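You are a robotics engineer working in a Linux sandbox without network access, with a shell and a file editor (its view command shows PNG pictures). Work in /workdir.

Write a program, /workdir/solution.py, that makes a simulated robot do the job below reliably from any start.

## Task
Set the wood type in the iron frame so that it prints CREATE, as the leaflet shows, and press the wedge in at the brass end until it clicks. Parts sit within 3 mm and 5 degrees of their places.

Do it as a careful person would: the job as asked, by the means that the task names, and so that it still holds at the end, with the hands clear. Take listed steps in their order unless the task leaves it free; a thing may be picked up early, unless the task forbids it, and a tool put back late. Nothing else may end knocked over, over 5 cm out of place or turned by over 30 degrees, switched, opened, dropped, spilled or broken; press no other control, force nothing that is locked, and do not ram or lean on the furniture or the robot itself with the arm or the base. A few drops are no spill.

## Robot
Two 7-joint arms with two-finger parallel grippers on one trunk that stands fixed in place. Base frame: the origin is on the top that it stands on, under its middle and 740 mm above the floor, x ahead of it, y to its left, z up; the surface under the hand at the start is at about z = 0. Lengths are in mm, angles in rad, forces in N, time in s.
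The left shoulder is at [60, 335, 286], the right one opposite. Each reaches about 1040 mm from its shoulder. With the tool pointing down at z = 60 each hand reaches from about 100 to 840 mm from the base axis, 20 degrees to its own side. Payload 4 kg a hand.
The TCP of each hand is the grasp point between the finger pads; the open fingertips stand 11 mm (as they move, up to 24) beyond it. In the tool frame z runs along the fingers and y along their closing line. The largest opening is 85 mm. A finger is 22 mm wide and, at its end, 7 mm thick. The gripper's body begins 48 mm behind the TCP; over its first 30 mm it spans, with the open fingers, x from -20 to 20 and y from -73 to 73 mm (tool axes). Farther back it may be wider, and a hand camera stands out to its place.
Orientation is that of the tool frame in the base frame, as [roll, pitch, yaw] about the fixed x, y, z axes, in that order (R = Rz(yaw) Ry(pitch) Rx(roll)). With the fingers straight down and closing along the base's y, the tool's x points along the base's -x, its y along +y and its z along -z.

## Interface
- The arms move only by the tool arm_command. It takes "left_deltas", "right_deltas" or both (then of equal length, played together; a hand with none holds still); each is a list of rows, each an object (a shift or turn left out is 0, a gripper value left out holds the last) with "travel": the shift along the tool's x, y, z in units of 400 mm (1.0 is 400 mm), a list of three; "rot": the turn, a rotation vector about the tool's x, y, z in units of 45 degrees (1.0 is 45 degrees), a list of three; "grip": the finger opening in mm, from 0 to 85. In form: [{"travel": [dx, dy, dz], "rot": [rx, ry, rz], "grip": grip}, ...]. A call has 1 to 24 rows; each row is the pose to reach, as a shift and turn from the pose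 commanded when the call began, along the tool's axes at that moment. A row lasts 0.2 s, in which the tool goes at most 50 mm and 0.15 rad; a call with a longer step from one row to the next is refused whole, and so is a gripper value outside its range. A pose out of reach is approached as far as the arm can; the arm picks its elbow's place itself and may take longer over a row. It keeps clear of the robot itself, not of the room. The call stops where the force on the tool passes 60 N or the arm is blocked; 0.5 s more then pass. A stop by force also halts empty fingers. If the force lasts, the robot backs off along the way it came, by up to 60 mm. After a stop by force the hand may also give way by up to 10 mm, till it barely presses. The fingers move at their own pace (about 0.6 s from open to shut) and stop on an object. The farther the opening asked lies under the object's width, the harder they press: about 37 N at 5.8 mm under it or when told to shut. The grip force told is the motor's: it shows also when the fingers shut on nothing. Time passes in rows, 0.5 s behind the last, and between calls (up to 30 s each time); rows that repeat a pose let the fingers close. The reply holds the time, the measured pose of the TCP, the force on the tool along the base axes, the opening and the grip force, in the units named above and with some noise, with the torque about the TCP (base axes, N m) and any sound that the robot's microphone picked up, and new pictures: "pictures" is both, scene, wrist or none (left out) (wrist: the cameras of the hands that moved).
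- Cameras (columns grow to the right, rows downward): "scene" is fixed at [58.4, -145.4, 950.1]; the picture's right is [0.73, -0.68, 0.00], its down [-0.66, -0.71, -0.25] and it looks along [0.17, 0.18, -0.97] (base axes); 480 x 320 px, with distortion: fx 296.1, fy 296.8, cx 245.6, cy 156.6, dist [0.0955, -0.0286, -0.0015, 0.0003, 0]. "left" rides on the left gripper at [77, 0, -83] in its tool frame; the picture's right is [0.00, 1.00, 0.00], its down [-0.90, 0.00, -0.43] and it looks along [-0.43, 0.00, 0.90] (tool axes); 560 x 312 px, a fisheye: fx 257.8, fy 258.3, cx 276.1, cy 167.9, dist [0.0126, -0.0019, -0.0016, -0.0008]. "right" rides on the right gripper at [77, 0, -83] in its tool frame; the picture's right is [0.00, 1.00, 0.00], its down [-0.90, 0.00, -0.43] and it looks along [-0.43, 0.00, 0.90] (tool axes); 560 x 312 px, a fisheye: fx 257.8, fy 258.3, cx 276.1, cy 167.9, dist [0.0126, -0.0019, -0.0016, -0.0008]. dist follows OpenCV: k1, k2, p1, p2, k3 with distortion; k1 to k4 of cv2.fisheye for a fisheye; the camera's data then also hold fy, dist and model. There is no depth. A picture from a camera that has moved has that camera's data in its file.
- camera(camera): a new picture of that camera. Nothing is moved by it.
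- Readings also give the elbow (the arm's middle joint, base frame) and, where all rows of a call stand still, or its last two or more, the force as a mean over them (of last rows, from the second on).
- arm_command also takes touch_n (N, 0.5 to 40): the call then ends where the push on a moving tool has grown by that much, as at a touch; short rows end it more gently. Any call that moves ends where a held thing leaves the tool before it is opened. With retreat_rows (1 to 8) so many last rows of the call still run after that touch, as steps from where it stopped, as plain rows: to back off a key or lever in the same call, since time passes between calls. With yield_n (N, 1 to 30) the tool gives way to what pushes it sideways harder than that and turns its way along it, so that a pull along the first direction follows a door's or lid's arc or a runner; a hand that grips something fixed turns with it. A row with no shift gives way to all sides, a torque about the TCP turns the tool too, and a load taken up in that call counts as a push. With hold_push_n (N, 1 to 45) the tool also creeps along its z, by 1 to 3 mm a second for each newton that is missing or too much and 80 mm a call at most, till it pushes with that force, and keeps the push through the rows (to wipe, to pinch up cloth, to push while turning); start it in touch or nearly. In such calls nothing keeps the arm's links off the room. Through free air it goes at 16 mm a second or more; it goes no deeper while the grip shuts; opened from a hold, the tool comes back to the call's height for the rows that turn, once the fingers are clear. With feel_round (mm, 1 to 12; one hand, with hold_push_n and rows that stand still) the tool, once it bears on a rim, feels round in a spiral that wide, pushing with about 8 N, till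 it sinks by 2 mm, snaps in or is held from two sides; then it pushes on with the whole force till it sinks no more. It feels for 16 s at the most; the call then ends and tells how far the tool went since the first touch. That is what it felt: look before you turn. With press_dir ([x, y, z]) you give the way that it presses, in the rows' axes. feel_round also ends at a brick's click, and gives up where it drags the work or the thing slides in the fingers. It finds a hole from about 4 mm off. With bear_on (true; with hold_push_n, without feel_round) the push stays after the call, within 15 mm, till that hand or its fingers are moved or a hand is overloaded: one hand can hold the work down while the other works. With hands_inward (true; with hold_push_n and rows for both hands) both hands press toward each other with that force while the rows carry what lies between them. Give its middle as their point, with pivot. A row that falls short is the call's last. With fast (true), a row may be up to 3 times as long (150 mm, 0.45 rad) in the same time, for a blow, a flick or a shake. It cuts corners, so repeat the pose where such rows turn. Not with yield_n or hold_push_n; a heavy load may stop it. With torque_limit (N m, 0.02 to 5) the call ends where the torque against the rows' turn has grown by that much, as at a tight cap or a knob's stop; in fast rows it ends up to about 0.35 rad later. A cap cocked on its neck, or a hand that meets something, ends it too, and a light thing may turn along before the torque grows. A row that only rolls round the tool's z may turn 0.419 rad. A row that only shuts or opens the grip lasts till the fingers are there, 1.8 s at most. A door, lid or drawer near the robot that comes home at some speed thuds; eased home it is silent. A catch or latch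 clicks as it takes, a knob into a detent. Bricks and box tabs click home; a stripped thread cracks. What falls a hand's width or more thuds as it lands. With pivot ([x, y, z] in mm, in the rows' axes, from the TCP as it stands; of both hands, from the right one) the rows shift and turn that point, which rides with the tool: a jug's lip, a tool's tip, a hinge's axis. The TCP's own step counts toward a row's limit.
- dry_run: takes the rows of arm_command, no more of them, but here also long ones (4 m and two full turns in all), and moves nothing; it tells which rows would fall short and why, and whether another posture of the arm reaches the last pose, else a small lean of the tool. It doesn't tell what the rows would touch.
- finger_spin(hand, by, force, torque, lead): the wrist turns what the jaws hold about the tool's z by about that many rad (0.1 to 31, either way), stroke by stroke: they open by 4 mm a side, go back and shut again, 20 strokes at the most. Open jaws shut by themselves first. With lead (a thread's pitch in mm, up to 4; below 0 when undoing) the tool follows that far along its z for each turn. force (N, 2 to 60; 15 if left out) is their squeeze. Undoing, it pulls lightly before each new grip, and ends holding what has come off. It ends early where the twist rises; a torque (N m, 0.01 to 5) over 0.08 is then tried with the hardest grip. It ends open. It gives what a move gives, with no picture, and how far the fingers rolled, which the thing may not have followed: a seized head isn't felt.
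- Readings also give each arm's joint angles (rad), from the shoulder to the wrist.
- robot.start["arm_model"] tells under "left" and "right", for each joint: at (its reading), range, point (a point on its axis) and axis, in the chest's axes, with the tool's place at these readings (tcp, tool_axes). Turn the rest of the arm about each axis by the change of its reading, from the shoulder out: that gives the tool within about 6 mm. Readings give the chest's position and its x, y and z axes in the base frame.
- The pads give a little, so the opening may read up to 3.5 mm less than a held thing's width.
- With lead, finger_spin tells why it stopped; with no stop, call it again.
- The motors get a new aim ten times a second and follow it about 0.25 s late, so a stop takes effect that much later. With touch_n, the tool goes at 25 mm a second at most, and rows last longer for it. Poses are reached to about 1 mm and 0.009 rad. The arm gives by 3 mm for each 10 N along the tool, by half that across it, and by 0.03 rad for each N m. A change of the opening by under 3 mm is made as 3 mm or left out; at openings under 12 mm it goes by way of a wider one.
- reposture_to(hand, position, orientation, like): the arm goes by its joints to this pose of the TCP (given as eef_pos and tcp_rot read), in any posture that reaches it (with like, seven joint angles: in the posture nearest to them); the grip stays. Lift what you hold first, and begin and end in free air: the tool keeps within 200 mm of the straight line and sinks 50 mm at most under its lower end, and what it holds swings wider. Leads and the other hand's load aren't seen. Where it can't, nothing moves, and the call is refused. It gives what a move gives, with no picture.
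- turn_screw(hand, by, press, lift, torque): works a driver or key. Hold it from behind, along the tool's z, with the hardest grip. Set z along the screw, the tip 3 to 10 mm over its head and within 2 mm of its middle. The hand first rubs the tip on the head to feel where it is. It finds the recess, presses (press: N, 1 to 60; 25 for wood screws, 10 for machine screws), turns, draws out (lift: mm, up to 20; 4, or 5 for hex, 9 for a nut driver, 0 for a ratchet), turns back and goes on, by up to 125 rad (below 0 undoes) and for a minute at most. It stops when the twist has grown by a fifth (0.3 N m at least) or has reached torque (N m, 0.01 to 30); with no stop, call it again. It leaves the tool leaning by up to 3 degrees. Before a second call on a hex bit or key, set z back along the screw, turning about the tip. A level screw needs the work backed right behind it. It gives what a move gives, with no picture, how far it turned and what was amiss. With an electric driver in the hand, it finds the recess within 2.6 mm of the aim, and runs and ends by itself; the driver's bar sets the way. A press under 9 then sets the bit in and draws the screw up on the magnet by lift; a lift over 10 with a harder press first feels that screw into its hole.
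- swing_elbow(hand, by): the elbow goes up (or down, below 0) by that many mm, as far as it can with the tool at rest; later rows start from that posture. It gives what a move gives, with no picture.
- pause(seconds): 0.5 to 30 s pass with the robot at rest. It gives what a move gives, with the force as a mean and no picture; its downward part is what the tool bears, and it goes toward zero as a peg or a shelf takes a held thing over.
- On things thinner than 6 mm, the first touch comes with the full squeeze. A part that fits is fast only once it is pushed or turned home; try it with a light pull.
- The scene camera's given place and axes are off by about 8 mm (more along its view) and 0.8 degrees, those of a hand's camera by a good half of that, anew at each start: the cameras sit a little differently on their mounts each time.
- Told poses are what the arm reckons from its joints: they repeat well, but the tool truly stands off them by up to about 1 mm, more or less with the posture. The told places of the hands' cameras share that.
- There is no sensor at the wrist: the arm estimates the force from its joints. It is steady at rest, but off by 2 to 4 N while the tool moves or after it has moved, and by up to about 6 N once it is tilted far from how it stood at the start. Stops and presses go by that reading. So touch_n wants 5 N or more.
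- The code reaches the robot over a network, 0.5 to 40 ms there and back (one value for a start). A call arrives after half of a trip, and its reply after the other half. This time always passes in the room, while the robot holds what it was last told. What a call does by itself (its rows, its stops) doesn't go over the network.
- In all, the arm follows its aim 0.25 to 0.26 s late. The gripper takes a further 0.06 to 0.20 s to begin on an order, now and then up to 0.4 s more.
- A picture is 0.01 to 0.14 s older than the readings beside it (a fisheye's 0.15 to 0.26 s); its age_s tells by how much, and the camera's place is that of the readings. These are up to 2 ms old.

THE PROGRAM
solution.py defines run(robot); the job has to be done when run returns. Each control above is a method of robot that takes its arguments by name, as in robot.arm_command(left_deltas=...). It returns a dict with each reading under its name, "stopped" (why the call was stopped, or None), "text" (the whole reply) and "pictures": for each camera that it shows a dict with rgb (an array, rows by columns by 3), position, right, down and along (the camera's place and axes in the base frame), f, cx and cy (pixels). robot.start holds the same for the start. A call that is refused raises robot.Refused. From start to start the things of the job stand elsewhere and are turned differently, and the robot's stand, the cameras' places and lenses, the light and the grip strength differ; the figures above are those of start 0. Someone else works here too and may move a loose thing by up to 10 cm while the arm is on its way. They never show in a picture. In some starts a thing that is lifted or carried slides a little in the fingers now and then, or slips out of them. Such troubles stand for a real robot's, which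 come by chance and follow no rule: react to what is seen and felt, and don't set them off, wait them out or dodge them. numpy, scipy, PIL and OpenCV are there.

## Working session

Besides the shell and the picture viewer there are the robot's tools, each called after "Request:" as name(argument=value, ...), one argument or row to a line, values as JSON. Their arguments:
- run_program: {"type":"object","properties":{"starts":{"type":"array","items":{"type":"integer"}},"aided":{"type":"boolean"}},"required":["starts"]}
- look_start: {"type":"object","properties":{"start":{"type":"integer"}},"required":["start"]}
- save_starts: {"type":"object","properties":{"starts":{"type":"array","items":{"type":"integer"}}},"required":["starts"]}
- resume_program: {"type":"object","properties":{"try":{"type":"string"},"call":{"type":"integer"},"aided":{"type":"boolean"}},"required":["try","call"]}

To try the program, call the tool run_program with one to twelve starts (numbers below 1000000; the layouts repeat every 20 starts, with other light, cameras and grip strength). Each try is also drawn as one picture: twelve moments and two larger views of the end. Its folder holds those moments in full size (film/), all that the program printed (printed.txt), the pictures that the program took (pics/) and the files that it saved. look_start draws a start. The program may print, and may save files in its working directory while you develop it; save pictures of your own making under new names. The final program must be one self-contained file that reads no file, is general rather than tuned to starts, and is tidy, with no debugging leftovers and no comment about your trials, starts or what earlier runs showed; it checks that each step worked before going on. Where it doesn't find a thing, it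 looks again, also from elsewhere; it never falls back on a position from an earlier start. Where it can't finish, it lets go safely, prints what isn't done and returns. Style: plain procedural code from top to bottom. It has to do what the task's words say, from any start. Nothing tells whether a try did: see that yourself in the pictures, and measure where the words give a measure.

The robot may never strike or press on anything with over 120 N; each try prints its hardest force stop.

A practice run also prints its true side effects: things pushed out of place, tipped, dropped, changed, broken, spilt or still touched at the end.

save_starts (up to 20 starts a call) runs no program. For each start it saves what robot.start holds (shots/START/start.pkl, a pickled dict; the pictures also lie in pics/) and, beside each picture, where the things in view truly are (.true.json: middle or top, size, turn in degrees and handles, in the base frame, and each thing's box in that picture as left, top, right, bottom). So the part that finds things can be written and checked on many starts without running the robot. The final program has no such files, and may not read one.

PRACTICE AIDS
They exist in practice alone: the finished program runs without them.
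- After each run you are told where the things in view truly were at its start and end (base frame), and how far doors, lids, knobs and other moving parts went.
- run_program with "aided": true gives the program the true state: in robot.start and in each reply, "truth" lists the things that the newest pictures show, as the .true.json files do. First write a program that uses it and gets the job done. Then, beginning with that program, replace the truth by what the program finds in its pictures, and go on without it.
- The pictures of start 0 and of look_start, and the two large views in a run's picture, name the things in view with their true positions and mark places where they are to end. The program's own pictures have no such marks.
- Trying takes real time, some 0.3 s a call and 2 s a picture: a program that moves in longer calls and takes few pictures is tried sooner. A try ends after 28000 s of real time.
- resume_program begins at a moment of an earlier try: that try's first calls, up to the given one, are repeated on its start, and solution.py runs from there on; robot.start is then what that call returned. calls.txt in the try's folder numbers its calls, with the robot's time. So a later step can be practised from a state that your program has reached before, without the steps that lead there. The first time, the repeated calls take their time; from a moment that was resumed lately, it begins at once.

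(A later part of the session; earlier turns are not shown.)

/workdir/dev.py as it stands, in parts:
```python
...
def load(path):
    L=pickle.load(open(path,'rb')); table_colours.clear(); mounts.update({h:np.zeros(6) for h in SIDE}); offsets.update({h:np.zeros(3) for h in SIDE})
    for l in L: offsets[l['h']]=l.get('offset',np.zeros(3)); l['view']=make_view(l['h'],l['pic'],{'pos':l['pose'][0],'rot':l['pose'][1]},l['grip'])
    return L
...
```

```bash
cd /workdir && cat p4_job.py
```

```text
# ---------------------------------------------------------------- looking round

def survey(robot):
    """Finds the trays and the leaflet from high above each side, and returns the pictures."""
    views, scene['trays'] = [], []
    for hand in SIDE:
        rise(robot, hand, 330)
        for aside in (170, 240, 310):
            move(robot, hand, [300, aside * SIDE[hand], 330, SIDE[hand] * PI / 2, 0], grip=85)
            views.append(look(robot, hand))
            tray = find_tray(views[-1])
            if tray:
                scene['trays'].append(dict(tray, view=views[-1]))
                break
    scene['leaflet'] = find_leaflet(views)
    return views


def locate_frame(robot):
    """Looks for the frame from high up, from one side after another."""
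    for place, yaw in itertools.product(([290, 40], [290, 150], [290, -70]), (PI / 2, -PI / 2)):
        view = look_at(robot, np.array([*place, 0]), 270, [yaw, yaw + 0.4, yaw - 0.4])
        frame = view and find_frame(view)
        if frame:
            place_frame(frame)
            return True
    return False


def calibrate(robot, hand):
    """Fits the mount of a hand's camera, and the frame with it, to pictures of the frame from its four sides."""
    frame, views = scene['frame'], []
    yaws = [yaw_of(frame) + k * PI / 2 for k in range(4)]
    for k in sorted(range(4), key=lambda k: SIDE[hand] * (yaws[k] - bearing(hand, frame['pos'])) % (2 * PI)):
        for ahead, height in [(0, 110)] if k % 2 else [(45, 55), (-65, 55)]:
            views.append(look_at(robot, frame['pos'] + ahead * heading(yaws[k]), height, yaws[k] + np.array([0, 0.4, -0.4]), [hand]))
    views, fits = [view for view in views if view], []
    if len(views) < 4:
        return None
    for shift in itertools.product((0, -6, 6), (0, -6, 6), (0,)):
        mounts[hand] = np.zeros(6)
        fit = fit_body(dict(frame, pos=frame['pos'] + shift), views, [10, 10, 0, 0, 0, 0.1], [24, 16, 10, 6, 4, 3, 3], calibrate=True)
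        fits.append(dict(fit, mount=mounts[hand]))
        if fit['match'] > 0.9:
            break
    best = max(fits, key=lambda fit: fit['match'])
    mounts[hand] = best['mount'] * (best['match'] > 0.75)
    return best if best['match'] > 0.75 else None


def get_bearings(robot):
    """Finds the frame and calibrates both cameras. Each arm reckons its place a little off: the first one's counts."""
    views, first = survey(robot), None
    for hand in SIDE:
        frame = calibrate(robot, hand) if first else None
        for attempt in range(3):
            if not frame and attempt:
                park(robot, hand)
            frame = frame or (locate_frame(robot) and calibrate(robot, hand))
        if not frame:
            return False
        if first and np.linalg.norm(first['pos'] - frame['pos']) < 5:
            offsets[hand] = first['pos'] - frame['pos']
            aims[hand]['pos'] += offsets[hand]
        else:
            first = scene['frame'] = frame
    scene['trays'] = [find_tray(tray['view']) or tray for tray in scene['trays']]
    scene['leaflet'] = find_leaflet(views)
    return True


def check_line(robot):
    """Looks at the frame and reads what stands in it, and what lies on and around it."""
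    for attempt in range(3):
        yaw = yaw_of(scene['frame']) + PI / 2
        view = look_at(robot, scene['frame']['pos'], 110, yaw + np.roll([0, PI, 0.5, PI + 0.5, -0.5, PI - 0.5], -attempt))
        if view:
            frame = fit_body(scene['frame'], [view], [6, 6, 0, 0, 0, 0.06], [16, 10, 6, 3, 2, 2], blockers=scene['line'])
            if frame['match'] > 0.55:
                place_frame(frame)
                scene['line'] = read_line(view)
                scene['parts'] = [part for part in scene['parts']
                                  if all(np.linalg.norm(part['pos'] - seated['pos']) > 10 for seated in scene['line'])]
                find_parts(view, frame['pos'], 150)
                return True
        locate_frame(robot)
    return False


def search(robot, name):
    """Looks over the trays and the top around them, from ever other sides, until the part or a stray shows."""
    places = [tray['pos'] for tray in scene['trays']] + [np.array([x, y, 0]) for y in (40, 300, -240, 480, -420) for x in (220, 380)]
    for yaw, place in itertools.product((PI / 2, -PI / 2), places):
        yaw *= np.sign(place[1])
        view = look_at(robot, place, 190, yaw + np.array([0, 0.6, -0.6, PI / 2, -PI / 2]))
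        if view and any(part['name'] in (name, 'stray') for part in find_parts(view, place, 190)):
            return


def examine(robot, place, name):
    """Works out from all round how a part lies, taking it for the named one unless its face tells otherwise."""
    yaws = np.arange(4) * PI / 2 + scene['luck'].uniform(0, PI / 2)
    views = [view for view in (look_at(robot, place, 75, yaw + np.array([0, 0.4, -0.4])) for yaw in yaws) if view]
    if len(views) < 2:
        return None
    read = name != 'wedge' and read_together(place, views)
    if read:
        return fit_body(read, views, [1.5, 1.5, 2, 0.15, 0.15, 0.05], [5, 3, 2])
    body = fit_lying(name, place, views)
    if body['match'] < 0.47:
        return None
    if name == 'wedge':
        return body
    poses = [dict(body, rot=body['rot'] @ turn([0, k * PI / 2, 0])) for k in (0, 2, 1, 3)]
    for pose in poses:
        x, y, z = pose['rot'][:, 2]
        if abs(z) < 0.75 and max(ink_on(views, other) for other in poses) < 0.2:
            yaw = math.atan2(-y, -x)
            view = look_at(robot, body['pos'] - 50 * heading(yaw), 60, yaw + np.array([0, 0.4, -0.4, 0.8, -0.8]))
            views += [view] if view else []
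    pose = max(poses, key=lambda pose: ink_on(views, pose) - 0.05 * pose['rot'][2, 2])
    return fit_body(pose, views, [1, 1, 1, 0, 0, 0.03], [4, 3, 2, 2])


# ---------------------------------------------------------------- planning a grasp

def forget(part):
    scene['parts'] = [other for other in scene['parts'] if other is not part]


def carry_height():
    return max([31, *map(top_of, scene['parts'])]) + 20


def grasp_of(part, axis, flip, lean, shifts):
    """A stance that takes the part across one of its axes and nothing else, as deep as there is room, and the
    opening to come with. It lies off the part's middle by the first of the shifts that allows this."""
    closing, width = part['rot'][:, axis], part['size'][axis]
    yaw = math.atan2(closing[1], closing[0]) - PI / 2
    along = tool_at(np.array([0, 0, 0, yaw + flip, lean]))['rot'][:, 2]
    for shift, gap, depth in itertools.product(shifts, (width + 16, width + 7), (2.5, 1, -1, -3, -5)):
        stance = np.array([*(part['pos'] + shift * heading(yaw) + depth * along), yaw + flip, lean])
        if not obstructed(to_base(tool_at(stance), np.vstack([hand_shape(gap), hand_shape(width)])), part):
            return stance, gap
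    return None, None


def plan_setting(robot, part):
    """The best way to take an upright part straight to its place, held towards the brass end to spare its neighbour."""
    slot, options = slot_of(len(scene['line'])), []
    variants = [part, turned_round(part)] if part['name'] in ('flower', 'wedge') else [part]
    forget(part)
    for body, flip, lean in itertools.product(variants, (0, PI), (0, 0.12, -0.12)):
        grasp, gap = grasp_of(body, 1, flip, lean, [-max(0, 13.5 - part['size'][0] / 2)])
        if grasp is not None:
            held = relative_to(tool_at(grasp), body)
            goal = stance_holding(held, seated_at(part['name'], slot), 0)
            way = [at_height(grasp, grasp[2] + 51), grasp, at_height(grasp, carry_height()), at_height(goal, carry_height()), goal]
            cost = 8 * abs(lean) + (slot if flip else -slot) / 150 + scene['luck'].uniform(0, scene['setbacks'])
            options += [(cost, hand, way, (held, gap)) for hand in SIDE]
    scene['parts'].append(part)
    return choose(robot, options)


def free_spots(part):
    """Level places with room around them, nearest first."""
    ring = level_grid([0, 0, 2.5], (48, 48), 8).reshape(-1, 3)
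    spots = sorted(level_grid([310, 30, 0], (100, 400), 20).reshape(-1, 3), key=lambda spot: np.linalg.norm(spot - part['pos']))
    chosen = []
    for spot in spots:
        spot[2] = floor_under(spot)
        if all(np.linalg.norm(spot - other) > 45 for other in chosen) and not obstructed(spot + ring, part):
            chosen.append(spot)
    return chosen[:14]


def turnings_of(part):
    """The grasps of a part, each with a lean to let go at; best are those that leave its face most nearly upwards.

    Set down on an edge, a part falls onto the side that its middle lies over.
    """
    turnings, leans = [], (0, 0.15, -0.17, 0.35, -0.35, 0.7, -0.55)
    for axis, flip, lean in itertools.product(range(3), (0, PI), leans):
        grasp, gap = grasp_of(part, axis, flip, lean, (0, -3, 3, -6.5, 6.5)) if abs(part['rot'][2, axis]) < 0.6 else (None, None)
        for hand, new_lean in itertools.product(SIDE, leans if grasp is not None else ()):
            held = relative_to(tool_at(grasp), part)
            upward = carried_by(tool_at(np.array([*grasp[:4], new_lean])), held)['rot'][2]
            shares = np.abs(upward) / part['size']
            _, second, top = shares.argsort()
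            quarter_turns = 1 - np.sign(upward[top]) * (top == 2)
            cost = 4 * quarter_turns + 4 * shares[second] / shares[top] + (abs(lean) + abs(new_lean)) / 2 + 6 * abs(part['rot'][2, axis])
            if shares[second] < 0.6 * shares[top] and least_strain(hand, grasp) < math.inf:
                turnings.append((cost, hand, grasp, gap, held, new_lean, np.abs(upward) @ part['size'] / 2))
    return sorted(turnings, key=lambda turning: turning[0])


def plan_moving(robot, part):
    """The best way to set a part down flat on a free place, turning its face upwards as far as one grasp can."""
    turnings, spots, height, options = turnings_of(part), free_spots(part), carry_height() + 20, []
    for cost, hand, grasp, gap, held, lean, half_height in turnings[:10] + [t for t in turnings[10:] if abs(t[5]) < 0.2][:8]:
        goals = []
        for spot, swing in itertools.product(spots, (0, -0.6, 0.6, -1.3, 1.3, -2.2, 2.2)):
            goal = np.array([0, 0, 0, bearing(hand, spot) + PI + swing, lean])
            goal[:3] = spot + half_height * UP - carried_by(tool_at(goal), held)['pos']
            facing_robot = carried_by(tool_at(goal), held)['rot'][0, 2] < -0.4
            goals.append((np.linalg.norm(spot - part['pos']) / 400 + abs(swing) / 5 * np.sign(lean) + least_strain(hand, goal)
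                          + facing_robot + scene['luck'].uniform(0, 0.3 + scene['setbacks'] / 2), goal))
        goals = (entry for entry in sorted(goals, key=lambda entry: entry[0]) if entry[0] < math.inf and clear_of_leaflet(entry[1])
                 and not obstructed(to_base(tool_at(entry[1]), hand_shape(gap)) + UP, part))
        for extra, goal in itertools.islice(goals, 3):
            way = [at_height(grasp, grasp[2] + 51), grasp, at_height(grasp, height), at_height(goal, height), goal]
            options.append((cost + extra, hand, way, (held, gap)))
    return choose(robot, options, tries=50)


# ---------------------------------------------------------------- handling the parts

def holds(hand, held):
    return abs(opening(hand) - np.abs(held['rot'][1]) @ held['size']) < 4.5


def let_go(robot, hand, gap):
    set_grip(robot, hand, gap)
    rise(robot, hand, carry_height() + 20)


def pick(robot, hand, way, held, gap, part):
    """Checks from just above that the part is still there, and lifts it. Returns the stance that took it."""
    rise(robot, hand, carry_height() + 10)
    if not move(robot, hand, at_height(way[0], max(way[0][2], carry_height() + 10)), grip=gap):
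        return None
    view, expected = look(robot, hand), carried_by(tool_at(way[1]), held)
    if part['name'] != 'wedge' and expected['rot'][2, 2] > 0.97:
        seen = read_block(view, expected['pos'], 10, [part['name']], yaw_of(expected) + np.radians(np.arange(-12, 13, 3)))
        there = seen['score'] > LEGIBLE
        seen = fit_body(seen, [view], [1, 1, 0, 0, 0, 0.03], [3, 2, 2])
    else:
        seen = fit_body(expected, [view], [2, 2, 0, 0, 0, 0.03], [6, 4, 2, 2])
        there = seen['match'] > 0.5 * part['match']
    if not there:
        return None
    grasp = np.array([*to_base(seen, to_own(expected, way[1][:3])), *way[1][3:]])
    grasp[3] += Rotation.from_matrix(seen['rot'] @ expected['rot'].T).as_rotvec()[2]
    if move(robot, hand, at_height(grasp, grasp[2] + 25), step=15, touch_n=12) and move(robot, hand, grasp, step=3, touch_n=10):
        set_grip(robot, hand, gap - 28)
        if holds(hand, held):
            forget(part)
            move(robot, hand, at_height(grasp, way[2][2]), step=12)
            return grasp
    let_go(robot, hand, gap)
    return None


def put_down(robot, hand, held, gap, goal):
    """Carries the part over a place, lowers it until it bears, and lets go."""
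    if move(robot, hand, at_height(goal, stance_now(hand)[2]), step=25) and holds(hand, held):
        if move(robot, hand, at_height(goal, goal[2] + 8), step=4, touch_n=13):
            move(robot, hand, at_height(goal, goal[2] - 1), step=1, touch_n=6)
    if holds(hand, held):
        rise(robot, hand, stance_now(hand)[2] + 1.1)
    let_go(robot, hand, gap)


def seat(robot, hand, held):
    """Lowers the held part into the frame a little short of its place, slides it home and lets go."""
    index, name, yaw = len(scene['line']), held['name'], stance_now(hand)[3]
    slot = slot_of(index)
    clearance = 5 + (slot_of(index - 1) - to_own(scene['frame'], scene['line'][-1]['pos'])[0] if index else 0)

    def stance(along, aside, foot):
        body = seated_at(name, along)
        goal = stance_holding(held, dict(body, pos=to_base(body, [0, aside, foot - POCKET_FLOOR])), yaw)
        return at_height(goal, max(goal[2], RIM + 1.5 + 11 * abs(goal[4])))

    above = corners_of(carried_by(aims[hand], held))[:, 2].min()
    for aside in (0, 0.8, -0.8, 1.6, -1.6):
        if not (move(robot, hand, stance(slot - clearance, 0, above), step=25) and holds(hand, held)):
            return False
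        view = look(robot, hand)
        part = fit_body(carried_by(view['tool'], held), [dict(view, opening=view['opening'] + 8)], [3, 1.5, 0, 0, 0, 0],
                        [9, 6, 4, 3, 2], axes=view['tool']['rot'])
        frame = fit_body(scene['frame'], [view], [1.5, 3, 0, 0, 0, 0.02], [10, 6, 4, 2, 2], axes=scene['frame']['rot'],
                         blockers=[part, *scene['line']])
        if frame['match'] < 0.5 or not holds(hand, held):
            return False
        place_frame(frame)
        held = dict(held, pos=relative_to(view['tool'], part)['pos']) if part['match'] > 0.3 else held
        along = slot - clearance
        lowered = move(robot, hand, stance(along, aside, 36), step=10) and move(robot, hand, stance(along, aside, RIM + 5), step=3, touch_n=8)
        if lowered and name == 'wedge':
            move(robot, hand, stance(slot + 2, aside, RIM + 5), step=1, touch_n=6)
            along = to_own(scene['frame'], carried_by(tool_now(hand), held)['pos'])[0] - 1
            move(robot, hand, stance(along, aside, RIM + 5), step=1)
        if lowered and holds(hand, held):
            move(robot, hand, stance(along, aside, POCKET_FLOOR + 3.5), step=1.5, touch_n=8)
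        if not holds(hand, held):
            return False
        foot = corners_of(carried_by(tool_now(hand), held))[:, 2].min()
        if foot < RIM - 3:
            if name != 'wedge':
                move(robot, hand, stance(slot + 0.7, aside, max(foot, POCKET_FLOOR + 3.5)), step=1.2, touch_n=8)
            let_go(robot, hand, 42)
            scene['line'].append(seated_at(name, slot))
            return True
        rise(robot, hand, stance(along, 0, above)[2], step=10)
        clearance += 1
    return False


def look_again(robot, place):
    view = look_at(robot, place, 150, scene['luck'].uniform(0, PI / 2) + np.arange(4) * PI / 2)
    if view:
        find_parts(view, place, 170)


def next_part(robot, name):
    """What lies in the frame out of turn comes first, then the named part, then a stray; what has failed before, later."""
    def rank(part):
        along, aside, _ = to_own(scene['frame'], part['pos'])
        order = along / 300 + 0.7 * (part['name'] != 'stray') if abs(along) < 108 and abs(aside) < 36 else (
            {name: 1.5, 'stray': 2.5}.get(part['name'], math.inf))
        return order + 1.2 * sum(np.linalg.norm(part['pos'] - place) < 20 for place in scene['failed'])

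    if min(map(rank, scene['parts']), default=math.inf) > 4.5:
        search(robot, name)
    return min((part for part in scene['parts'] if rank(part) < math.inf), key=rank, default=None)


def advance(robot):
    """One step towards the next part of the line: sets it, or rights it, or clears its way. Tells whether it went well."""
    name = LINE[len(scene['line'])]
    found = next_part(robot, name)
    if found is None:
        return False
    scene['failed'].append(found['pos'])
    part = found
    if 'stuck' not in found and (found['name'] in ('stray', 'wedge') or scene['setbacks']):
        part = examine(robot, found['pos'], name if found['name'] == 'stray' else found['name'])
    forget(found)
    if part is None:
        look_again(robot, found['pos'])
        return False
    upright = part['rot'][2, 2] > 0.99
    if upright:
        standing = floor_under(part['pos']) + 10.5
        part = dict(part, rot=turn(UP * yaw_of(part)),
                    pos=np.array([*part['pos'][:2], standing]) if abs(part['pos'][2] - standing) < 4 else part['pos'])
    scene['parts'].append(part)
    setting = upright and part['name'] == name and plan_setting(robot, part)
    plan = setting or plan_moving(robot, part)
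    if not plan:
        return False
    hand, way, (held, gap) = plan
    grasp = pick(robot, hand, way, held, gap, part)
    done = False
    if grasp is not None:
        scene['failed'].pop()
    if grasp is not None and holds(hand, held):
        done = setting and move(robot, hand, way[3], step=25) and seat(robot, hand, held)
        if not done and holds(hand, held):
            put_down(robot, hand, held, gap, grasp if setting else way[4])
            done = not setting and abs(way[4][4] - grasp[4]) > 0.5
    forget(part)
    place = stance_now(hand)[:3]
    let_go(robot, hand, max(gap, opening(hand)))
    count = len(scene['line'])
    if not (done and setting):
        look_again(robot, place)
    return check_line(robot) and done and len(scene['line']) >= count


def press_wedge(robot):
    """Presses the wedge down with shut fingers, held clear of the flower, until it clicks."""
    wedge = scene['line'][-1]
    place = to_base(wedge, [-6, 0, 0])[:2]
    chosen = choose(robot, [(0, hand, [np.array([*place, height, yaw_of(wedge) + flip, 0]) for height in (60, 28)], None)
                            for hand in SIDE for flip in (0, PI)])
    if chosen is None:
        return False
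    hand, way, _ = chosen
    if not (move(robot, hand, way[0], grip=0) and move(robot, hand, at_height(way[0], 34), step=4, touch_n=8)):
        rise(robot, hand, 70)
        return False
    sounds.clear()
    for force in (25, 36, 45):
        reply = note(robot.arm_command(**{hand + '_deltas': [{}] * 20}, hold_push_n=force))
        sounds.append(str(reply.get('heard') or ''))
        if any(sounds):
            break
    aim_at_reading(hand)
    rise(robot, hand, 70, step=8)
    return any(word in sound for sound in sounds for word in ('snap', 'click'))


# ---------------------------------------------------------------- the job

def set_type(robot):
    """Does the job and returns what is left undone, if anything."""
    if not get_bearings(robot):
        return 'the frame was not found, so no type is set'
    for tray in scene['trays']:
        view = look_at(robot, tray['pos'], 190, np.sign(tray['pos'][1]) * np.array([PI / 2, 2.2, 1, PI, 0]))
        if view:
            find_parts(view, tray['pos'], 190)
    for _ in range(40):
        if len(scene['line']) < len(LINE):
            went_well = advance(robot)
        else:
            went_well = press_wedge(robot)
            if check_line(robot) and went_well and len(scene['line']) == len(LINE):
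                return None
            if len(scene['line']) == len(LINE) and scene['setbacks'] % 2:
                wedge = scene['line'].pop()
                scene['parts'].append(dict(wedge, rot=wedge['rot'] @ turn([0, PI, 0]), match=0.3, stuck=True))
        scene['setbacks'] = 0 if went_well else scene['setbacks'] + 1
        if scene['setbacks'] > 7:
            break
        if scene['setbacks'] > 1:
            for hand in SIDE:
                park(robot, hand)
    missing = LINE[len(scene['line']):]
    return 'not set: ' + ', '.join(missing) if missing else 'the wedge has not clicked'


def run(robot):
    note(robot.start)
    parked.clear()
    table_colours.clear()
    scene.update(frame=None, line=[], parts=[], failed=[], setbacks=0, luck=np.random.default_rng(0))
    for hand in SIDE:
        offsets[hand], mounts[hand] = np.zeros(3), np.zeros(6)
        aim_at_reading(hand)
    try:
        undone = set_type(robot)
    except robot.Refused as refusal:
        undone = f'the robot refused a move ({refusal})'
    for hand in SIDE:
        park(robot, hand)
    print(f'Not done: {undone}.' if undone else 'CREATE is set and the wedge has clicked.')
```

```bash
cd /workdir && cat shim.py topple.py rep.sh dev.py t10.py t20.py t21.py; ls runs/015_start2 runs/015_start2/pics | head -80
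```

```text
import pickle, sys, inspect, time
STOPS=[]; WIDE={'left':0,'right':0}; LOG=[]; TRUTH=[None]
NAMES={'iron type frame':'frame','flower block':'flower','red wedge':'wedge',**{f'letter {c.lower()} block':c for c in 'CREATNK'}}
class Spy:
    def __init__(s,r): s.r=r; s.truth=None; s.n=0
    def __getattr__(s,n):
        f=getattr(s.r,n)
        if n in('start','Refused'): return f
        def g(**k):
            out=f(**k); s.n+=1
            if out.get('truth') and n=='camera': s.truth=TRUTH[0]=out['truth']
            if n=='camera':
                h=k['camera']; t=tool_now(h)
                LOG.append(dict(tag='/'.join(x.function for x in inspect.stack(0)[2:6] if x.function!='w'),h=h,pic=out['pictures'][h],pose=(t['pos'],t['rot']),truth=out.get('truth'),grip=opening(h),J=readings[h+'_joint angles'],elbow=readings[h+'_elbow'],mount=mounts[h].copy(),offset=offsets[h].copy(),call=s.n,scene={k:scene.get(k) for k in('frame','leaflet')}|{k:[{a:b for a,b in p.items() if a!='view'} for p in scene.get(k,[])] for k in ('line','parts','trays')}))
            for a in SIDE:
                if out.get(a+'_elbow'):
                    e=out[a+'_elbow'][1]*SIDE[a]; WIDE[a]=max(WIDE[a],e)
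                    if e>500 and (a+'_deltas' in k): print('    WIDE #%d'%s.n,[x.function for x in inspect.stack(0)[1:4] if x.function not in('w','move','_move')][0],a,out[a+'_elbow'],out[a+'_eef_pos'],np.array(out[a+'_joint angles']))
            if n=='swing_elbow': print('    swing',k['hand'][0],readings[k['hand']+'_elbow'],'->',out.get(k['hand']+'_elbow'),np.subtract(out.get(k['hand']+'_eef_pos'),readings[k['hand']+'_eef_pos']))
            if n=='reposture_to': print('    REPOSTURE',k['hand'],out.get('stopped'))
            if out.get('stopped'): STOPS.append(s.n)
            if n=='dry_run':
                d=out.get('left hand would fall short') or out.get('right hand would fall short')
                if d: print('    dry:',list(k)[0][0],d[:110])
            elif out.get('stopped') or out.get('heard') or 'hold_push_n' in k:
                h=[a for a in SIDE if a+'_deltas' in k or k.get('hand')==a]
                print('    >#%d'%s.n,[x.function for x in inspect.stack(0)[1:4] if x.function not in('w','move','_move')][0],h[0][0] if h else '',str(out.get('stopped')).split(': ',1)[-1][:50],out.get('heard') or '',*[out.get(a+'_eef_pos') for a in h],*[out.get(a+'_wrist_force') for a in h],k.get('hold_push_n',''))
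                if 'blocked' in str(out.get('stopped')): print('      BLOCKED',out['stopped'],[(out.get(a+'_elbow'),out.get(a+'_joint angles')) for a in h])
            return out
        return g
def brief(x):
    if isinstance(x,dict) and 'size' in x:
        t='%s(%.1f %.1f %.1f %.0f°%s%s%s)'%(x['name'],*x['pos'],math.degrees(yaw_of(x)),' up%s'%x['rot'][2].round(2).tolist() if x['rot'][2,2]<.999 else '',' m%.2f'%x['match'] if 'match' in x else '',' s%.2f'%x['score'] if 'score' in x else '')
        return t+(' face%s'%x['rot'][:,2] if abs(x['rot'][2,2])<.9 else '')
    if isinstance(x,tuple) and len(x)==3: return '%s %s -> %s gap %d'%(x[0],x[1][1],x[1][-1],x[2][1])
    if isinstance(x,list): return ' '.join(map(brief,x))
    return str(x)
def spy_on(name):
    f=globals()[name]
    def w(*a,**k):
        if name=='advance': print('STEP #%d'%a[0].n,LINE[len(scene['line'])],'pic',len(LOG),'setbacks',scene['setbacks'])
        r=f(*a,**k)
        if name=='fit_body':
            if inspect.stack(0)[1].function in('seat','pick','check_line'): print('     fit',inspect.stack(0)[1].function,r['name'],to_own(a[0],r['pos'])[:2],'%.1f° m%.2f'%(math.degrees(wrap(yaw_of(r)-yaw_of(a[0]))),r['match']))
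        elif name=='read_line': print('  line',' '.join('%s%+.0f'%(p['name'][0],to_own(scene['frame'],p['pos'])[0]-slot_of(i)) for i,p in enumerate(r)))
        elif name!='find_parts' or r: print('  '+name,brief(r))
        if name=='examine' and TRUTH[0]:
            t=min(TRUTH[0],key=lambda t:np.linalg.norm(t.get('centre',[0,0])[:2]-a[1][:2])+1e3*(t['name'] not in NAMES or 'frame' in t['name'])); print('     truth',t['name'],t.get('centre'),t.get('yaw'),'tilt',t.get('tilt'))
        return r
    globals()[name]=w
_move=move
def move(robot,hand,goal,*a,**k):
    n=len(STOPS); r=_move(robot,hand,goal,*a,**k)
    if not r and n==len(STOPS): print('    SHORT #%d'%robot.n,inspect.stack(0)[1].function,hand,np.array(goal),stance_now(hand),np.array(readings[hand+'_joint angles']),readings[hand+'_elbow'])
    return r
_park=park
def park(robot,hand):
    was=hand in parked; r=_park(robot,hand)
    if not was: print('    swing park',hand,r,np.array(readings[hand+'_joint angles']))
    return r
for _n in 'advance calibrate locate_frame examine plan_setting plan_moving pick seat press_wedge find_parts read_line fit_body search'.split(): spy_on(_n)
_run=run
def run(robot):
    np.set_printoptions(precision=1,suppress=True,linewidth=200)
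    try: _run(Spy(robot))
    except Exception:
        import traceback; print(traceback.format_exc()); raise
    finally:
        pickle.dump(LOG,open('log.pkl','wb')); print('pictures',len(LOG),'cpu',round(time.process_time()),'widest elbow',WIDE); print('.'*1450)

# practice harness: topple some parts first with the program's own moves
TOPPLE=[[('C',2),('wedge',2)],[('R',1),('wedge',1),('T',1)],[('A',2),('C',1)],[('E',2),('flower',1)]]
_advance=advance
def advance(robot):
    if not scene.get('toppled'):
        scene['toppled']=True
        k=int(robot.start['left_eef_pos'][0]*10)%4
        for name,n in TOPPLE[k]:
            part=[p for p in scene['parts'] if p['name']==name][0]
            for i in range(n):
                found=min(scene['parts'],key=lambda p:np.linalg.norm(p['pos']-part['pos']))
                true=examine(robot,found['pos'],name); forget(found)
                part=dict(true,rot=true['rot']@turn([0,PI,0]),match=.2)
                if name in 'RT' or (name=='wedge' and n==1): part=dict(part,rot=true['rot']@turn([PI/2,0,0]),size=true['size'][[0,2,1]]); part['name']='wedge'
                scene['parts'].append(part)
                hand,way,(held,gap)=plan_moving(robot,part)
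                rise(robot,hand,70); move(robot,hand,way[0],grip=gap); move(robot,hand,way[1],step=8,touch_n=15); set_grip(robot,hand,gap-28); forget(part); move(robot,hand,way[2],step=12)
                put_down(robot,hand,held,gap,way[4])
                part=dict(part,pos=stance_now(hand)[:3]*[1,1,0]); look_again(robot,part['pos'])
                print('TRUTH',[(t['name'],t['centre'],t['tilt']) for t in TRUTH[0] or [] if t.get('tilt',0)>10])
        print('TOPPLED at call',robot.n)
    return _advance(robot)
# short report of runs: sh rep.sh 015
for d in runs/$1_start*; do echo "== $d"; grep -v swing $d/printed.txt | grep -v "fit \|^  line\|advance\|dry:\|seat True\|^  pick \[\|plan_setting [lr]\|find_parts\|setbacks 0\|locate_frame True\|^\.\.\.\|press_wedge True" | cut -c1-${2:-150} | head -${3:-45}; done
import pickle,sys,time,glob
from mont import mont
def load(path):
    L=pickle.load(open(path,'rb')); table_colours.clear(); mounts.update({h:np.zeros(6) for h in SIDE}); offsets.update({h:np.zeros(3) for h in SIDE})
    for l in L: offsets[l['h']]=l.get('offset',np.zeros(3)); l['view']=make_view(l['h'],l['pic'],{'pos':l['pose'][0],'rot':l['pose'][1]},l['grip'])
    return L
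NAMES={'iron type frame':'frame','flower block':'flower','red wedge':'wedge',**{f'letter {c.lower()} block':c for c in 'CREATNK'}}
def truths(l):
    out=[]
    for t in l['truth'] or []:
        if t['name'] in NAMES:
            n=NAMES[t['name']]; p=np.array(t['centre'],float)
            if n not in('frame','wedge') and t['tilt']<10: p[2]-=.5
            b=make_body(n,p,turn(UP*math.radians(t['yaw']))); b['tilt']=t['tilt']; b['z']=t['foot_top_z']; out.append(b)
    return out
def draw(view,bodies,s=2,blockers=(),crop=None):
    im=np.ascontiguousarray(cv2.resize(np.clip(view['rgb']*table_colours[view['hand']],0,255).astype(np.uint8),None,fx=s,fy=s,interpolation=cv2.INTER_CUBIC))
    for b in bodies:
        own,w,o=facing_edges(b,eye_of(view)); P=to_base(b,own); ok=in_sight(view,P,blockers)
        for (u,v),k in zip(project(view,P),ok):
            cv2.circle(im,(int((u+.5)*s*16-8),int((v+.5)*s*16-8)),12,(0,255,0) if k else (255,0,255),-1,cv2.LINE_AA,4)
    if crop is not None:
        u,v=project(view,bodies[0]['pos'])*s; im=cv2.getRectSubPix(im,(crop*s,crop*s),(float(u),float(v)))
    return im
np.set_printoptions(precision=2,suppress=True,linewidth=200)
def calibrated(run):
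    """load + calibrate both hands from the truth's frame (cached)"""
    import os
    L=load(run); c=run.replace('log.pkl','mounts.pkl')
    if os.path.exists(c): mounts.update(pickle.load(open(c,'rb'))); return L
    rng=np.random.default_rng(0)
    for h in SIDE:
        V=[l for l in L if l['h']==h and 'calib' in l['tag']]; f0=[b for b in truths(V[0]) if b['name']=='frame'][0]; f0['pos'][2]=9; res=[]
        for k in range(5):
            mounts[h]=np.zeros(6); g=dict(f0,pos=f0['pos']+[*rng.normal(0,3,2),0])
            f=fit_body(g,[l['view'] for l in V],[10,10,0,0,0,.1],[24,16,10,6,4,3,3],calibrate=True); res.append((f['match'],k,mounts[h].copy()))
        mounts[h]=max(res)[2]
    pickle.dump(dict(mounts),open(c,'wb')); return L
exec(open('t6.py').read())
def replay(run):
    L=load(run)
    for h in SIDE: mounts[h]=[l for l in L if l['h']==h][-1]['mount']
    return L
def at(l):
    scene.update({k:v for k,v in l['scene'].items()}); return l['view']
exec(open('t10.py').read()); exec(open('p3_motion.py').read())
for r in sys.argv[1:]:
  L=load('runs/%s/log.pkl'%r)
  for i,l in enumerate(L):
    s=stance_of(l['view']['tool'],0); h=l['h']
    print(i,l['call'],l['tag'][:22],h,s,'roll %.2f'%((SIDE[h]*(s[3]-bearing(h,s)))%(2*PI)),np.array(l['J']),l['elbow'])
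exec(open('t10.py').read())
L=replay('runs/%s/log.pkl'%sys.argv[1])
for i in map(int,sys.argv[2:]):
    print(i,L[i]['tag'],[(p['name'],p['pos'].round().tolist(),round(math.degrees(yaw_of(p)))) for p in L[i]['scene']['parts']])
runs/015_start2:
calls.txt
film
film.png
log.pkl
pics
printed.txt
solution.py

runs/015_start2/pics:
000_left.json
000_left.png
000_right.json
000_right.png
000_scene.json
000_scene.png
006_left.json
006_left.png
016_right.json
016_right.png
024_left.json
024_left.png
029_left.json
029_left.png
036_left.json
036_left.png
040_left.json
040_left.png
047_left.json
047_left.png
053_left.json
053_left.png
059_left.json
059_left.png
080_left.json
080_left.png
086_left.json
086_left.png
090_left.json
090_left.png
096_left.json
096_left.png
100_left.json
100_left.png
105_left.json
105_left.png
112_left.json
112_left.png
133_right.json
133_right.png
139_right.json
139_right.png
143_right.json
143_right.png
150_right.json
150_right.png
154_right.json
154_right.png
160_right.json
160_right.png
177_left.json
177_left.png
186_right.json
186_right.png
197_left.json
197_left.png
208_left.json
208_left.png
223_left.json
223_left.png
231_left.json
231_left.png
242_left.json
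242_left.png
257_left.json
257_left.png
262_left.json
262_left.png
273_left.json
273_left.png
```

```bash
cd /workdir && head -30 runs/015_start2/printed.txt; cat > t23.py <<'E'
exec(open('t10.py').read())
L=load('runs/%s/log.pkl'%sys.argv[1])
for i,l in enumerate(L[:int(sys.argv[2])]):
    print(i,l['call'],l['tag'][:30],l['h'],l['pose'][0],[(t['centre'],t['yaw']) for t in l['truth'] or [] if 'frame' in t['name']])
E
python t23.py 015_start2 18; sed -n 55,82p runs/015_start2/calls.txt | cut -c1-200
```

```text
    swing r [240.9, -244.0, 655.8] -> [222.9, -290.0, 671.9] [-0.1 -0.1 -0.4]
    swing park right True [ 0.1 -0.   0.5  1.5 -0.   1.7  1.6]
  locate_frame True
    swing l [258.0, 239.1, 645.9] -> [184.9, 211.8, 670.0] [ 0.8 -0.4  0.5]
    dry: l row 7, 8 (row 7: the arm would meet the robot's body; short by 1.0 mm and 0.384 rad; another posture of the ar
    swing l [45.1, 53.8, 602.9] -> [110.9, 91.1, 628.1] [ 0.1 -0.2  0.2]
    dry: l row 7, 8, 9, 10 (row 7: the arm would meet the robot's body; short by 2.0 mm and 1.309 rad; another posture of
  calibrate None
    swing l [32.1, 447.0, 688.9] -> [21.1, 424.9, 693.9] [-0.2 -0.2 -0.3]
    swing l [17.0, 443.2, 689.0] -> [6.9, 414.0, 695.1] [ 0.1 -0.5 -0.4]
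    swing l [9.9, 418.1, 694.0] -> [3.9, 378.9, 700.0] [ 0.  -0.2 -0.1]
    swing park left True [ 1.1 -0.1  1.3  1.5  0.1  1.7  1.4]
  locate_frame True
    swing l [34.0, 72.8, 618.0] -> [91.0, 92.9, 632.1] [ 0.1 -0.2  0. ]
  calibrate frame(159.5 -40.8 9.0 116° m0.94 s0.92)
    swing l [27.0, 166.0, 672.0] -> [53.0, 175.1, 677.1] [0.2 0.  0.2]
    swing l [46.1, 443.8, 691.0] -> [19.8, 412.1, 696.9] [ 0.2 -1.2 -0.5]
    swing l [13.1, 442.0, 689.1] -> [1.0, 416.8, 692.8] [-0.2  0.3  0. ]
    swing l [17.0, 460.0, 684.0] -> [5.0, 387.1, 699.1] [ 0.1  0.  -0.2]
    swing park left True [ 0.7 -0.1  1.1  1.5  0.   1.7  1.6]
    swing r [-18.1, -112.0, 637.0] -> [33.1, -127.1, 654.0] [0.  0.1 0. ]
  calibrate frame(160.8 -40.9 9.0 116° m0.94 s0.92)
    swing r [72.9, -475.9, 680.2] -> [17.0, -414.0, 696.0] [-0.4  0.4 -0.2]
    swing r [3.1, -437.9, 688.9] -> [-14.2, -396.2, 695.1] [0.6 1.  0.1]
    swing r [18.1, -451.1, 687.3] -> [15.2, -374.9, 701.9] [ 0.1  0.5 -0.4]
    swing park right True [ 0.6 -0.   1.   1.5  0.   1.7  1.6]
  find_parts K(218.6 318.3 16.5 -100° s0.90) A(211.8 177.1 16.5 -85° s0.89) R(292.9 176.6 16.5 -100° s0.90) E(210.9 249.3 16.5 0° s0.87) flower(293.5 249.3 16.5 105° s0.94)
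    swing park left True [ 0.7 -0.   1.1  1.5  0.   1.7  1.6]
  find_parts N(231.1 -367.0 16.5 -75° s0.88) E(224.7 -296.9 16.5 -95° s0.89) T(291.3 -219.6 16.5 90° s0.90) C(213.8 -226.2 16.5 -80° s0.91) wedge(302.3 -291.6 16.5 0°)
STEP #161 C pic 24 setbacks 0
0 5 survey/get_bearings/set_type/r left [300.4 170.  353.5] [([228.0, 1.0, 9.0], 110.0)]
1 13 survey/get_bearings/set_type/r right [ 300.6 -169.8  353.2] [([228.0, 1.0, 9.0], 110.0)]
2 20 look_at/locate_frame/get_beari left [289.4  15.8 293.5] [([228.0, 1.0, 9.0], 110.0)]
3 24 look_at/calibrate/get_bearings left [236.9   0.  133.3] [([228.0, 1.0, 9.0], 110.0)]
4 30 look_at/calibrate/get_bearings left [210.5  58.4  78.7] [([160.0, -40.0, 9.0], 116.0)]
5 34 look_at/calibrate/get_bearings left [243.8 -46.4  78.6] [([160.0, -40.0, 9.0], 116.0)]
6 40 look_at/calibrate/get_bearings left [222.5  -5.4 133.2] [([160.0, -40.0, 9.0], 116.0)]
7 45 look_at/calibrate/get_bearings left [242.1 -64.3  78.5] [([160.0, -40.0, 9.0], 116.0)]
8 51 look_at/calibrate/get_bearings left [208.1  40.7  78.4] [([160.0, -40.0, 9.0], 116.0)]
9 68 look_at/locate_frame/get_beari left [290.4  16.9 293.2] [([160.0, -40.0, 9.0], 116.0)]
10 73 look_at/calibrate/get_bearings left [197.  -93.3  78.1] [([160.0, -40.0, 9.0], 116.0)]
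11 77 look_at/calibrate/get_bearings left [148.5   6.   78.7] [([160.0, -40.0, 9.0], 116.0)]
12 82 look_at/calibrate/get_bearings left [169.7 -36.5 133.3] [([160.0, -40.0, 9.0], 116.0)]
13 86 look_at/calibrate/get_bearings left [141.8  19.2  78.3] [([160.0, -40.0, 9.0], 116.0)]
14 90 look_at/calibrate/get_bearings left [183.  -81.7  78.1] [([160.0, -40.0, 9.0], 116.0)]
15 96 look_at/calibrate/get_bearings left [154.5 -40.7 133.3] [([160.0, -40.0, 9.0], 116.0)]
16 114 look_at/calibrate/get_bearings right [167.4 -37.  133.7] [([160.0, -40.0, 9.0], 116.0)]
17 119 look_at/calibrate/get_bearings right [187.9 -97.4  78.4] [([160.0, -40.0, 9.0], 116.0)]
55 58.3 s arm_command
56 59.5 s swing_elbow
57 60.4 s arm_command
58 61.6 s swing_elbow
59 62.5 s arm_command
60 63.9 s swing_elbow
61 65.5 s arm_command
62 65.6 s dry_run
63 67.1 s arm_command
64 68.1 s arm_command
65 70.4 s arm_command
66 71.1 s arm_command
67 72.1 s pause
68 72.1 s camera
69 72.4 s dry_run
70 76.0 s arm_command
71 77.7 s arm_command
72 78.8 s pause
73 78.8 s camera
74 78.8 s dry_run
75 79.9 s arm_command
76 80.9 s pause
77 80.9 s camera
78 80.9 s dry_run
79 81.6 s arm_command
80 84.2 s arm_command
81 85.2 s pause
82 85.2 s camera
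```

```bash
cd /workdir && python t20.py 015_start2 | cut -c1-170 | sed -n 16,53p; grep -n -B12 -A8 WIDE runs/015_start2/printed.txt | cut -c1-200
```

```text
15 96 look_at/calibrate/get_ left [154.57 -40.61 110.    -3.09   0.  ] roll 4.52 [ 1.78  0.45  0.62  1.99 -0.36  0.81 -1.  ] [28.3, 145.0, 662.1]
16 114 look_at/calibrate/get_ right [167.36 -36.92 110.4    0.45  -0.  ] roll 0.77 [ 0.96  0.3  -0.3   2.19  0.14  0.67  2.23] [135.2, -232.0, 688.0]
17 119 look_at/calibrate/get_ right [187.99 -97.44  55.1   -1.11  -0.  ] roll 2.19 [ 1.17  0.36  0.13  2.4  -0.11  0.39  1.07] [122.9, -195.9, 680.0]
18 123 look_at/calibrate/get_ right [146.07   5.44  56.1   -0.72   0.  ] roll 2.04 [ 1.32  0.47  0.    2.15 -0.01  0.52  1.11] [113.0, -148.0, 662.0]
19 129 look_at/calibrate/get_ right [152.34 -43.89 109.6   -2.69  -0.  ] roll 3.95 [ 1.73  0.29  0.59  2.24 -0.26  0.68 -0.51] [47.0, -207.9, 689.0]
20 133 look_at/calibrate/get_ right [125.41  12.13  54.9    2.43  -0.  ] roll 5.24 [ 1.95  0.57  0.79  2.17 -0.68  0.67 -1.39] [-18.1, -112.0, 637.0]
21 138 look_at/calibrate/get_ right [173.29 -86.07  54.7    2.42   0.  ] roll 5.01 [ 1.5   0.38  0.47  2.4  -0.42  0.42 -1.4 ] [77.0, -171.1, 675.2]
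22 153 look_at/set_type/run/r left [274.56 237.   189.9    1.57   0.  ] roll 2.00 [ 0.99 -0.08  0.55  2.26  0.05  0.95  1.1 ] [49.0, 356.8, 705.9]
23 161 look_at/set_type/run/r right [ 282.21 -280.05  189.8    -1.57   -0.  ] roll 1.81 [ 0.83 -0.09  0.58  2.27  0.06  0.95  1.28] [41.1, -359.8, 705.0]
24 171 pick/advance left [ 213.2  -224.08   65.3    -1.4    -0.  ] roll 6.18 [ 1.39  0.83  0.17  1.32 -0.15  1.   -2.93] [121.0, 25.0, 569.2]
25 180 seat/advance left [127.55  24.17  51.2    2.03   0.  ] roll 3.38 [ 0.98  0.49 -0.48  2.25  0.48  0.5  -0.73] [173.1, 171.0, 659.2]
26 194 look_at/check_line/adv left [167.04 -37.18 109.9    0.46   0.  ] roll 1.75 [ 0.92  0.46 -0.49  1.97  0.3   0.78  1.1 ] [175.9, 187.0, 664.2]
27 201 pick/advance left [292.86 176.41  64.1   -1.74   0.  ] roll 5.14 [ 1.21  0.43  0.83  2.37 -0.62  0.56 -1.28] [131.0, 163.0, 666.0]
28 211 seat/advance left [138.29   2.43  51.3    2.02  -0.  ] roll 3.36 [ 0.98  0.52 -0.47  2.17  0.45  0.54 -0.67] [181.0, 161.0, 651.9]
29 225 look_at/check_line/adv left [166.6  -36.81 109.7    0.45  -0.  ] roll 1.75 [ 0.95  0.45 -0.45  1.97  0.27  0.78  1.13] [170.0, 184.9, 665.0]
30 230 pick/advance left [ 224.42 -293.75   64.3     1.48   -0.  ] roll 2.80 [ 1.26  1.   -0.13  0.95  0.12  1.2   0.28] [173.0, -6.0, 512.0]
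31 240 seat/advance left [149.42 -20.64  50.7   -1.12   0.  ] roll 0.21 [ 1.    0.55 -0.43  2.1   0.4   0.57  2.54] [182.0, 150.0, 646.0]
32 253 look_at/check_line/adv left [166.58 -36.62 109.8    0.44   0.  ] roll 1.74 [ 1.42  0.41  0.17  1.98 -0.1   0.76  1.52] [90.9, 165.1, 671.8]
33 267 pick/advance right [211.73 176.5   65.5   -1.48   0.  ] roll 2.76 [ 1.33  0.74  0.1   1.51 -0.09  0.89  0.46] [132.1, -54.9, 596.0]
34 277 seat/advance right [160.34 -42.05  51.     2.03  -0.  ] roll 5.50 [ 1.76  0.49  0.7   2.3  -0.63  0.54 -1.67] [29.9, -130.8, 655.0]
35 303 look_at/check_line/adv left [166.28 -36.37 108.9    0.46  -0.  ] roll 1.75 [ 1.19  0.41 -0.12  1.98  0.07  0.75  1.33] [127.0, 175.1, 670.9]
36 307 pick/advance left [ 292.01 -220.38   64.9     1.57   -0.01] roll 2.74 [ 1.26  0.89  0.19  1.21 -0.17  1.07  0.51] [163.9, 21.1, 552.1]
37 315 seat/advance left [172.24 -65.46  50.8    2.02   0.  ] roll 3.32 [ 1.5   0.58  0.29  1.96 -0.27  0.64  0.08] [82.0, 98.9, 637.0]
38 327 look_at/check_line/adv left [166.5  -37.19 109.9    0.46  -0.  ] roll 1.75 [ 1.21  0.41 -0.11  1.98  0.07  0.75  1.33] [125.0, 174.9, 672.0]
39 342 pick/advance right [209.7  249.14  64.6    3.14   0.  ] roll 4.46 [ 1.51  0.9   0.4   1.22 -0.35  1.09 -1.09] [85.8, 0.9, 544.9]
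40 351 seat/advance right [181.87 -86.98  50.2   -1.12   0.  ] roll 2.24 [ 0.94  0.4  -0.2   2.38  0.2   0.38  0.71] [160.1, -203.1, 673.8]
41 364 look_at/check_line/adv right [166.61 -36.86 109.8    0.45  -0.  ] roll 0.77 [ 0.83  0.33 -0.48  2.18  0.24  0.69  2.12] [153.9, -236.0, 685.0]
42 369 pick/advance right [294.13 245.9   64.7   -1.31   0.  ] roll 2.49 [ 1.21  0.94  0.07  1.09 -0.06  1.12  0.69] [185.1, -14.9, 534.9]
43 378 seat/advance right [ 192.2  -108.07   50.6    -1.12    0.  ] roll 2.16 [ 1.01  0.37 -0.02  2.43  0.02  0.35  0.97] [145.0, -205.9, 679.1]
44 390 look_at/check_line/adv right [166.73 -36.81 109.4    0.46   0.  ] roll 0.77 [ 0.85  0.32 -0.45  2.18  0.22  0.68  2.15] [151.0, -235.9, 686.1]
45 403 look_at/<genexpr>/exam left [ 317.2  -288.96   75.      0.13   -0.  ] roll 1.31 [ 1.18  1.06  0.01  0.78 -0.01  1.31  1.84] [205.1, -8.0, 491.0]
46 408 look_at/<genexpr>/exam left [ 300.66 -277.     75.1     1.7    -0.  ] roll 2.90 [ 1.31  1.01  0.32  0.9  -0.28  1.26  0.39] [158.1, -15.0, 506.0]
47 413 look_at/<genexpr>/exam left [ 287.68 -292.87   74.5    -3.01   -0.  ] roll 4.50 [ 1.43  1.08  0.61  0.84 -0.55  1.35 -1.1 ] [120.1, -37.9, 480.0]
48 425 look_at/<genexpr>/exam right [ 304.74 -306.55   75.5    -1.44   -0.  ] roll 1.56 [ 0.14  0.27  0.06  2.43 -0.04  0.45  1.65] [169.9, -320.1, 691.9]
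49 429 pick/advance right [ 305.34 -297.25   65.9    -1.29   -0.  ] roll 1.44 [ 0.17  0.3   0.06  2.44 -0.04  0.41  1.77] [184.1, -314.0, 688.0]
50 438 seat/advance right [ 200.48 -125.73   50.2    -1.12    0.  ] roll 2.10 [ 1.01  0.35  0.07  2.46 -0.07  0.33  1.14] [141.9, -208.9, 681.0]
51 451 look_at/check_line/adv right [166.19 -37.42 109.7    0.46   0.  ] roll 0.77 [ 0.93  0.31 -0.36  2.18  0.17  0.68  2.2 ] [140.1, -232.0, 687.0]
52 463 look_at/check_line/set right [166.81 -36.86 109.6    0.46  -0.  ] roll 0.77 [ 0.91  0.31 -0.38  2.18  0.19  0.68  2.18] [143.0, -233.1, 687.0]
70-STEP #253 A pic 33 setbacks 0
71-    swing l [5.0, 424.9, 692.0] -> [-7.0, 389.1, 697.1] [ 0.3 -0.1 -0.1]
72-    swing park left True [ 0.4 -0.   0.8  1.5  0.   1.7  1.6]
73-  plan_setting right [211.8 177.1  14.   -1.5   0. ] -> [157.  -35.8  16.   -4.3  -0. ] gap 48
74-     fit pick A [0.3 0.5] 1.0° m0.90
75-  pick [212.2 177.3  14.   -1.5   0. ]
76-    swing r [54.0, -88.2, 629.9] -> [76.0, -95.8, 634.9] [0.3 0.  0.6]
77-     fit seat A [-1.9 -0.4] 0.0° m0.55
78-     fit seat frame [0.1 0.2] 0.1° m0.81
79-  seat True
80-    swing r [17.8, -146.2, 662.0] -> [38.2, -155.1, 667.9] [0.  0.1 0.1]
81-    dry: r row 7, 8, 9 (row 7: the arm would meet the robot's body; short by 1.0 mm and 0.82 rad; another posture of the 
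82:    WIDE #290 park right [111.0, -518.1, 658.8] [253.6, -242.7, 297.8] [ 1.8 -0.5  0.8  2.1  0.4  1.4 -1. ]
83-    swing r [111.0, -518.1, 658.8] -> [6.1, -415.9, 693.9] [-0.4  0.8  0.2]
84-    swing r [-2.0, -428.9, 690.1] -> [-17.9, -386.9, 695.0] [-0.2  0.4 -1. ]
85-    swing r [17.0, -430.9, 692.0] -> [14.9, -409.0, 697.1] [ 0.   0.1 -0.1]
86-    swing park right True [ 1.3 -0.3  1.3  1.5  0.3  1.7  1.3]
87-     fit check_line frame [-0.7 -0.4] -0.0° m0.83
88-  line C+0 R+0 E-0 A-0
89-  advance True
90-STEP #303 T pic 36 setbacks 0
```

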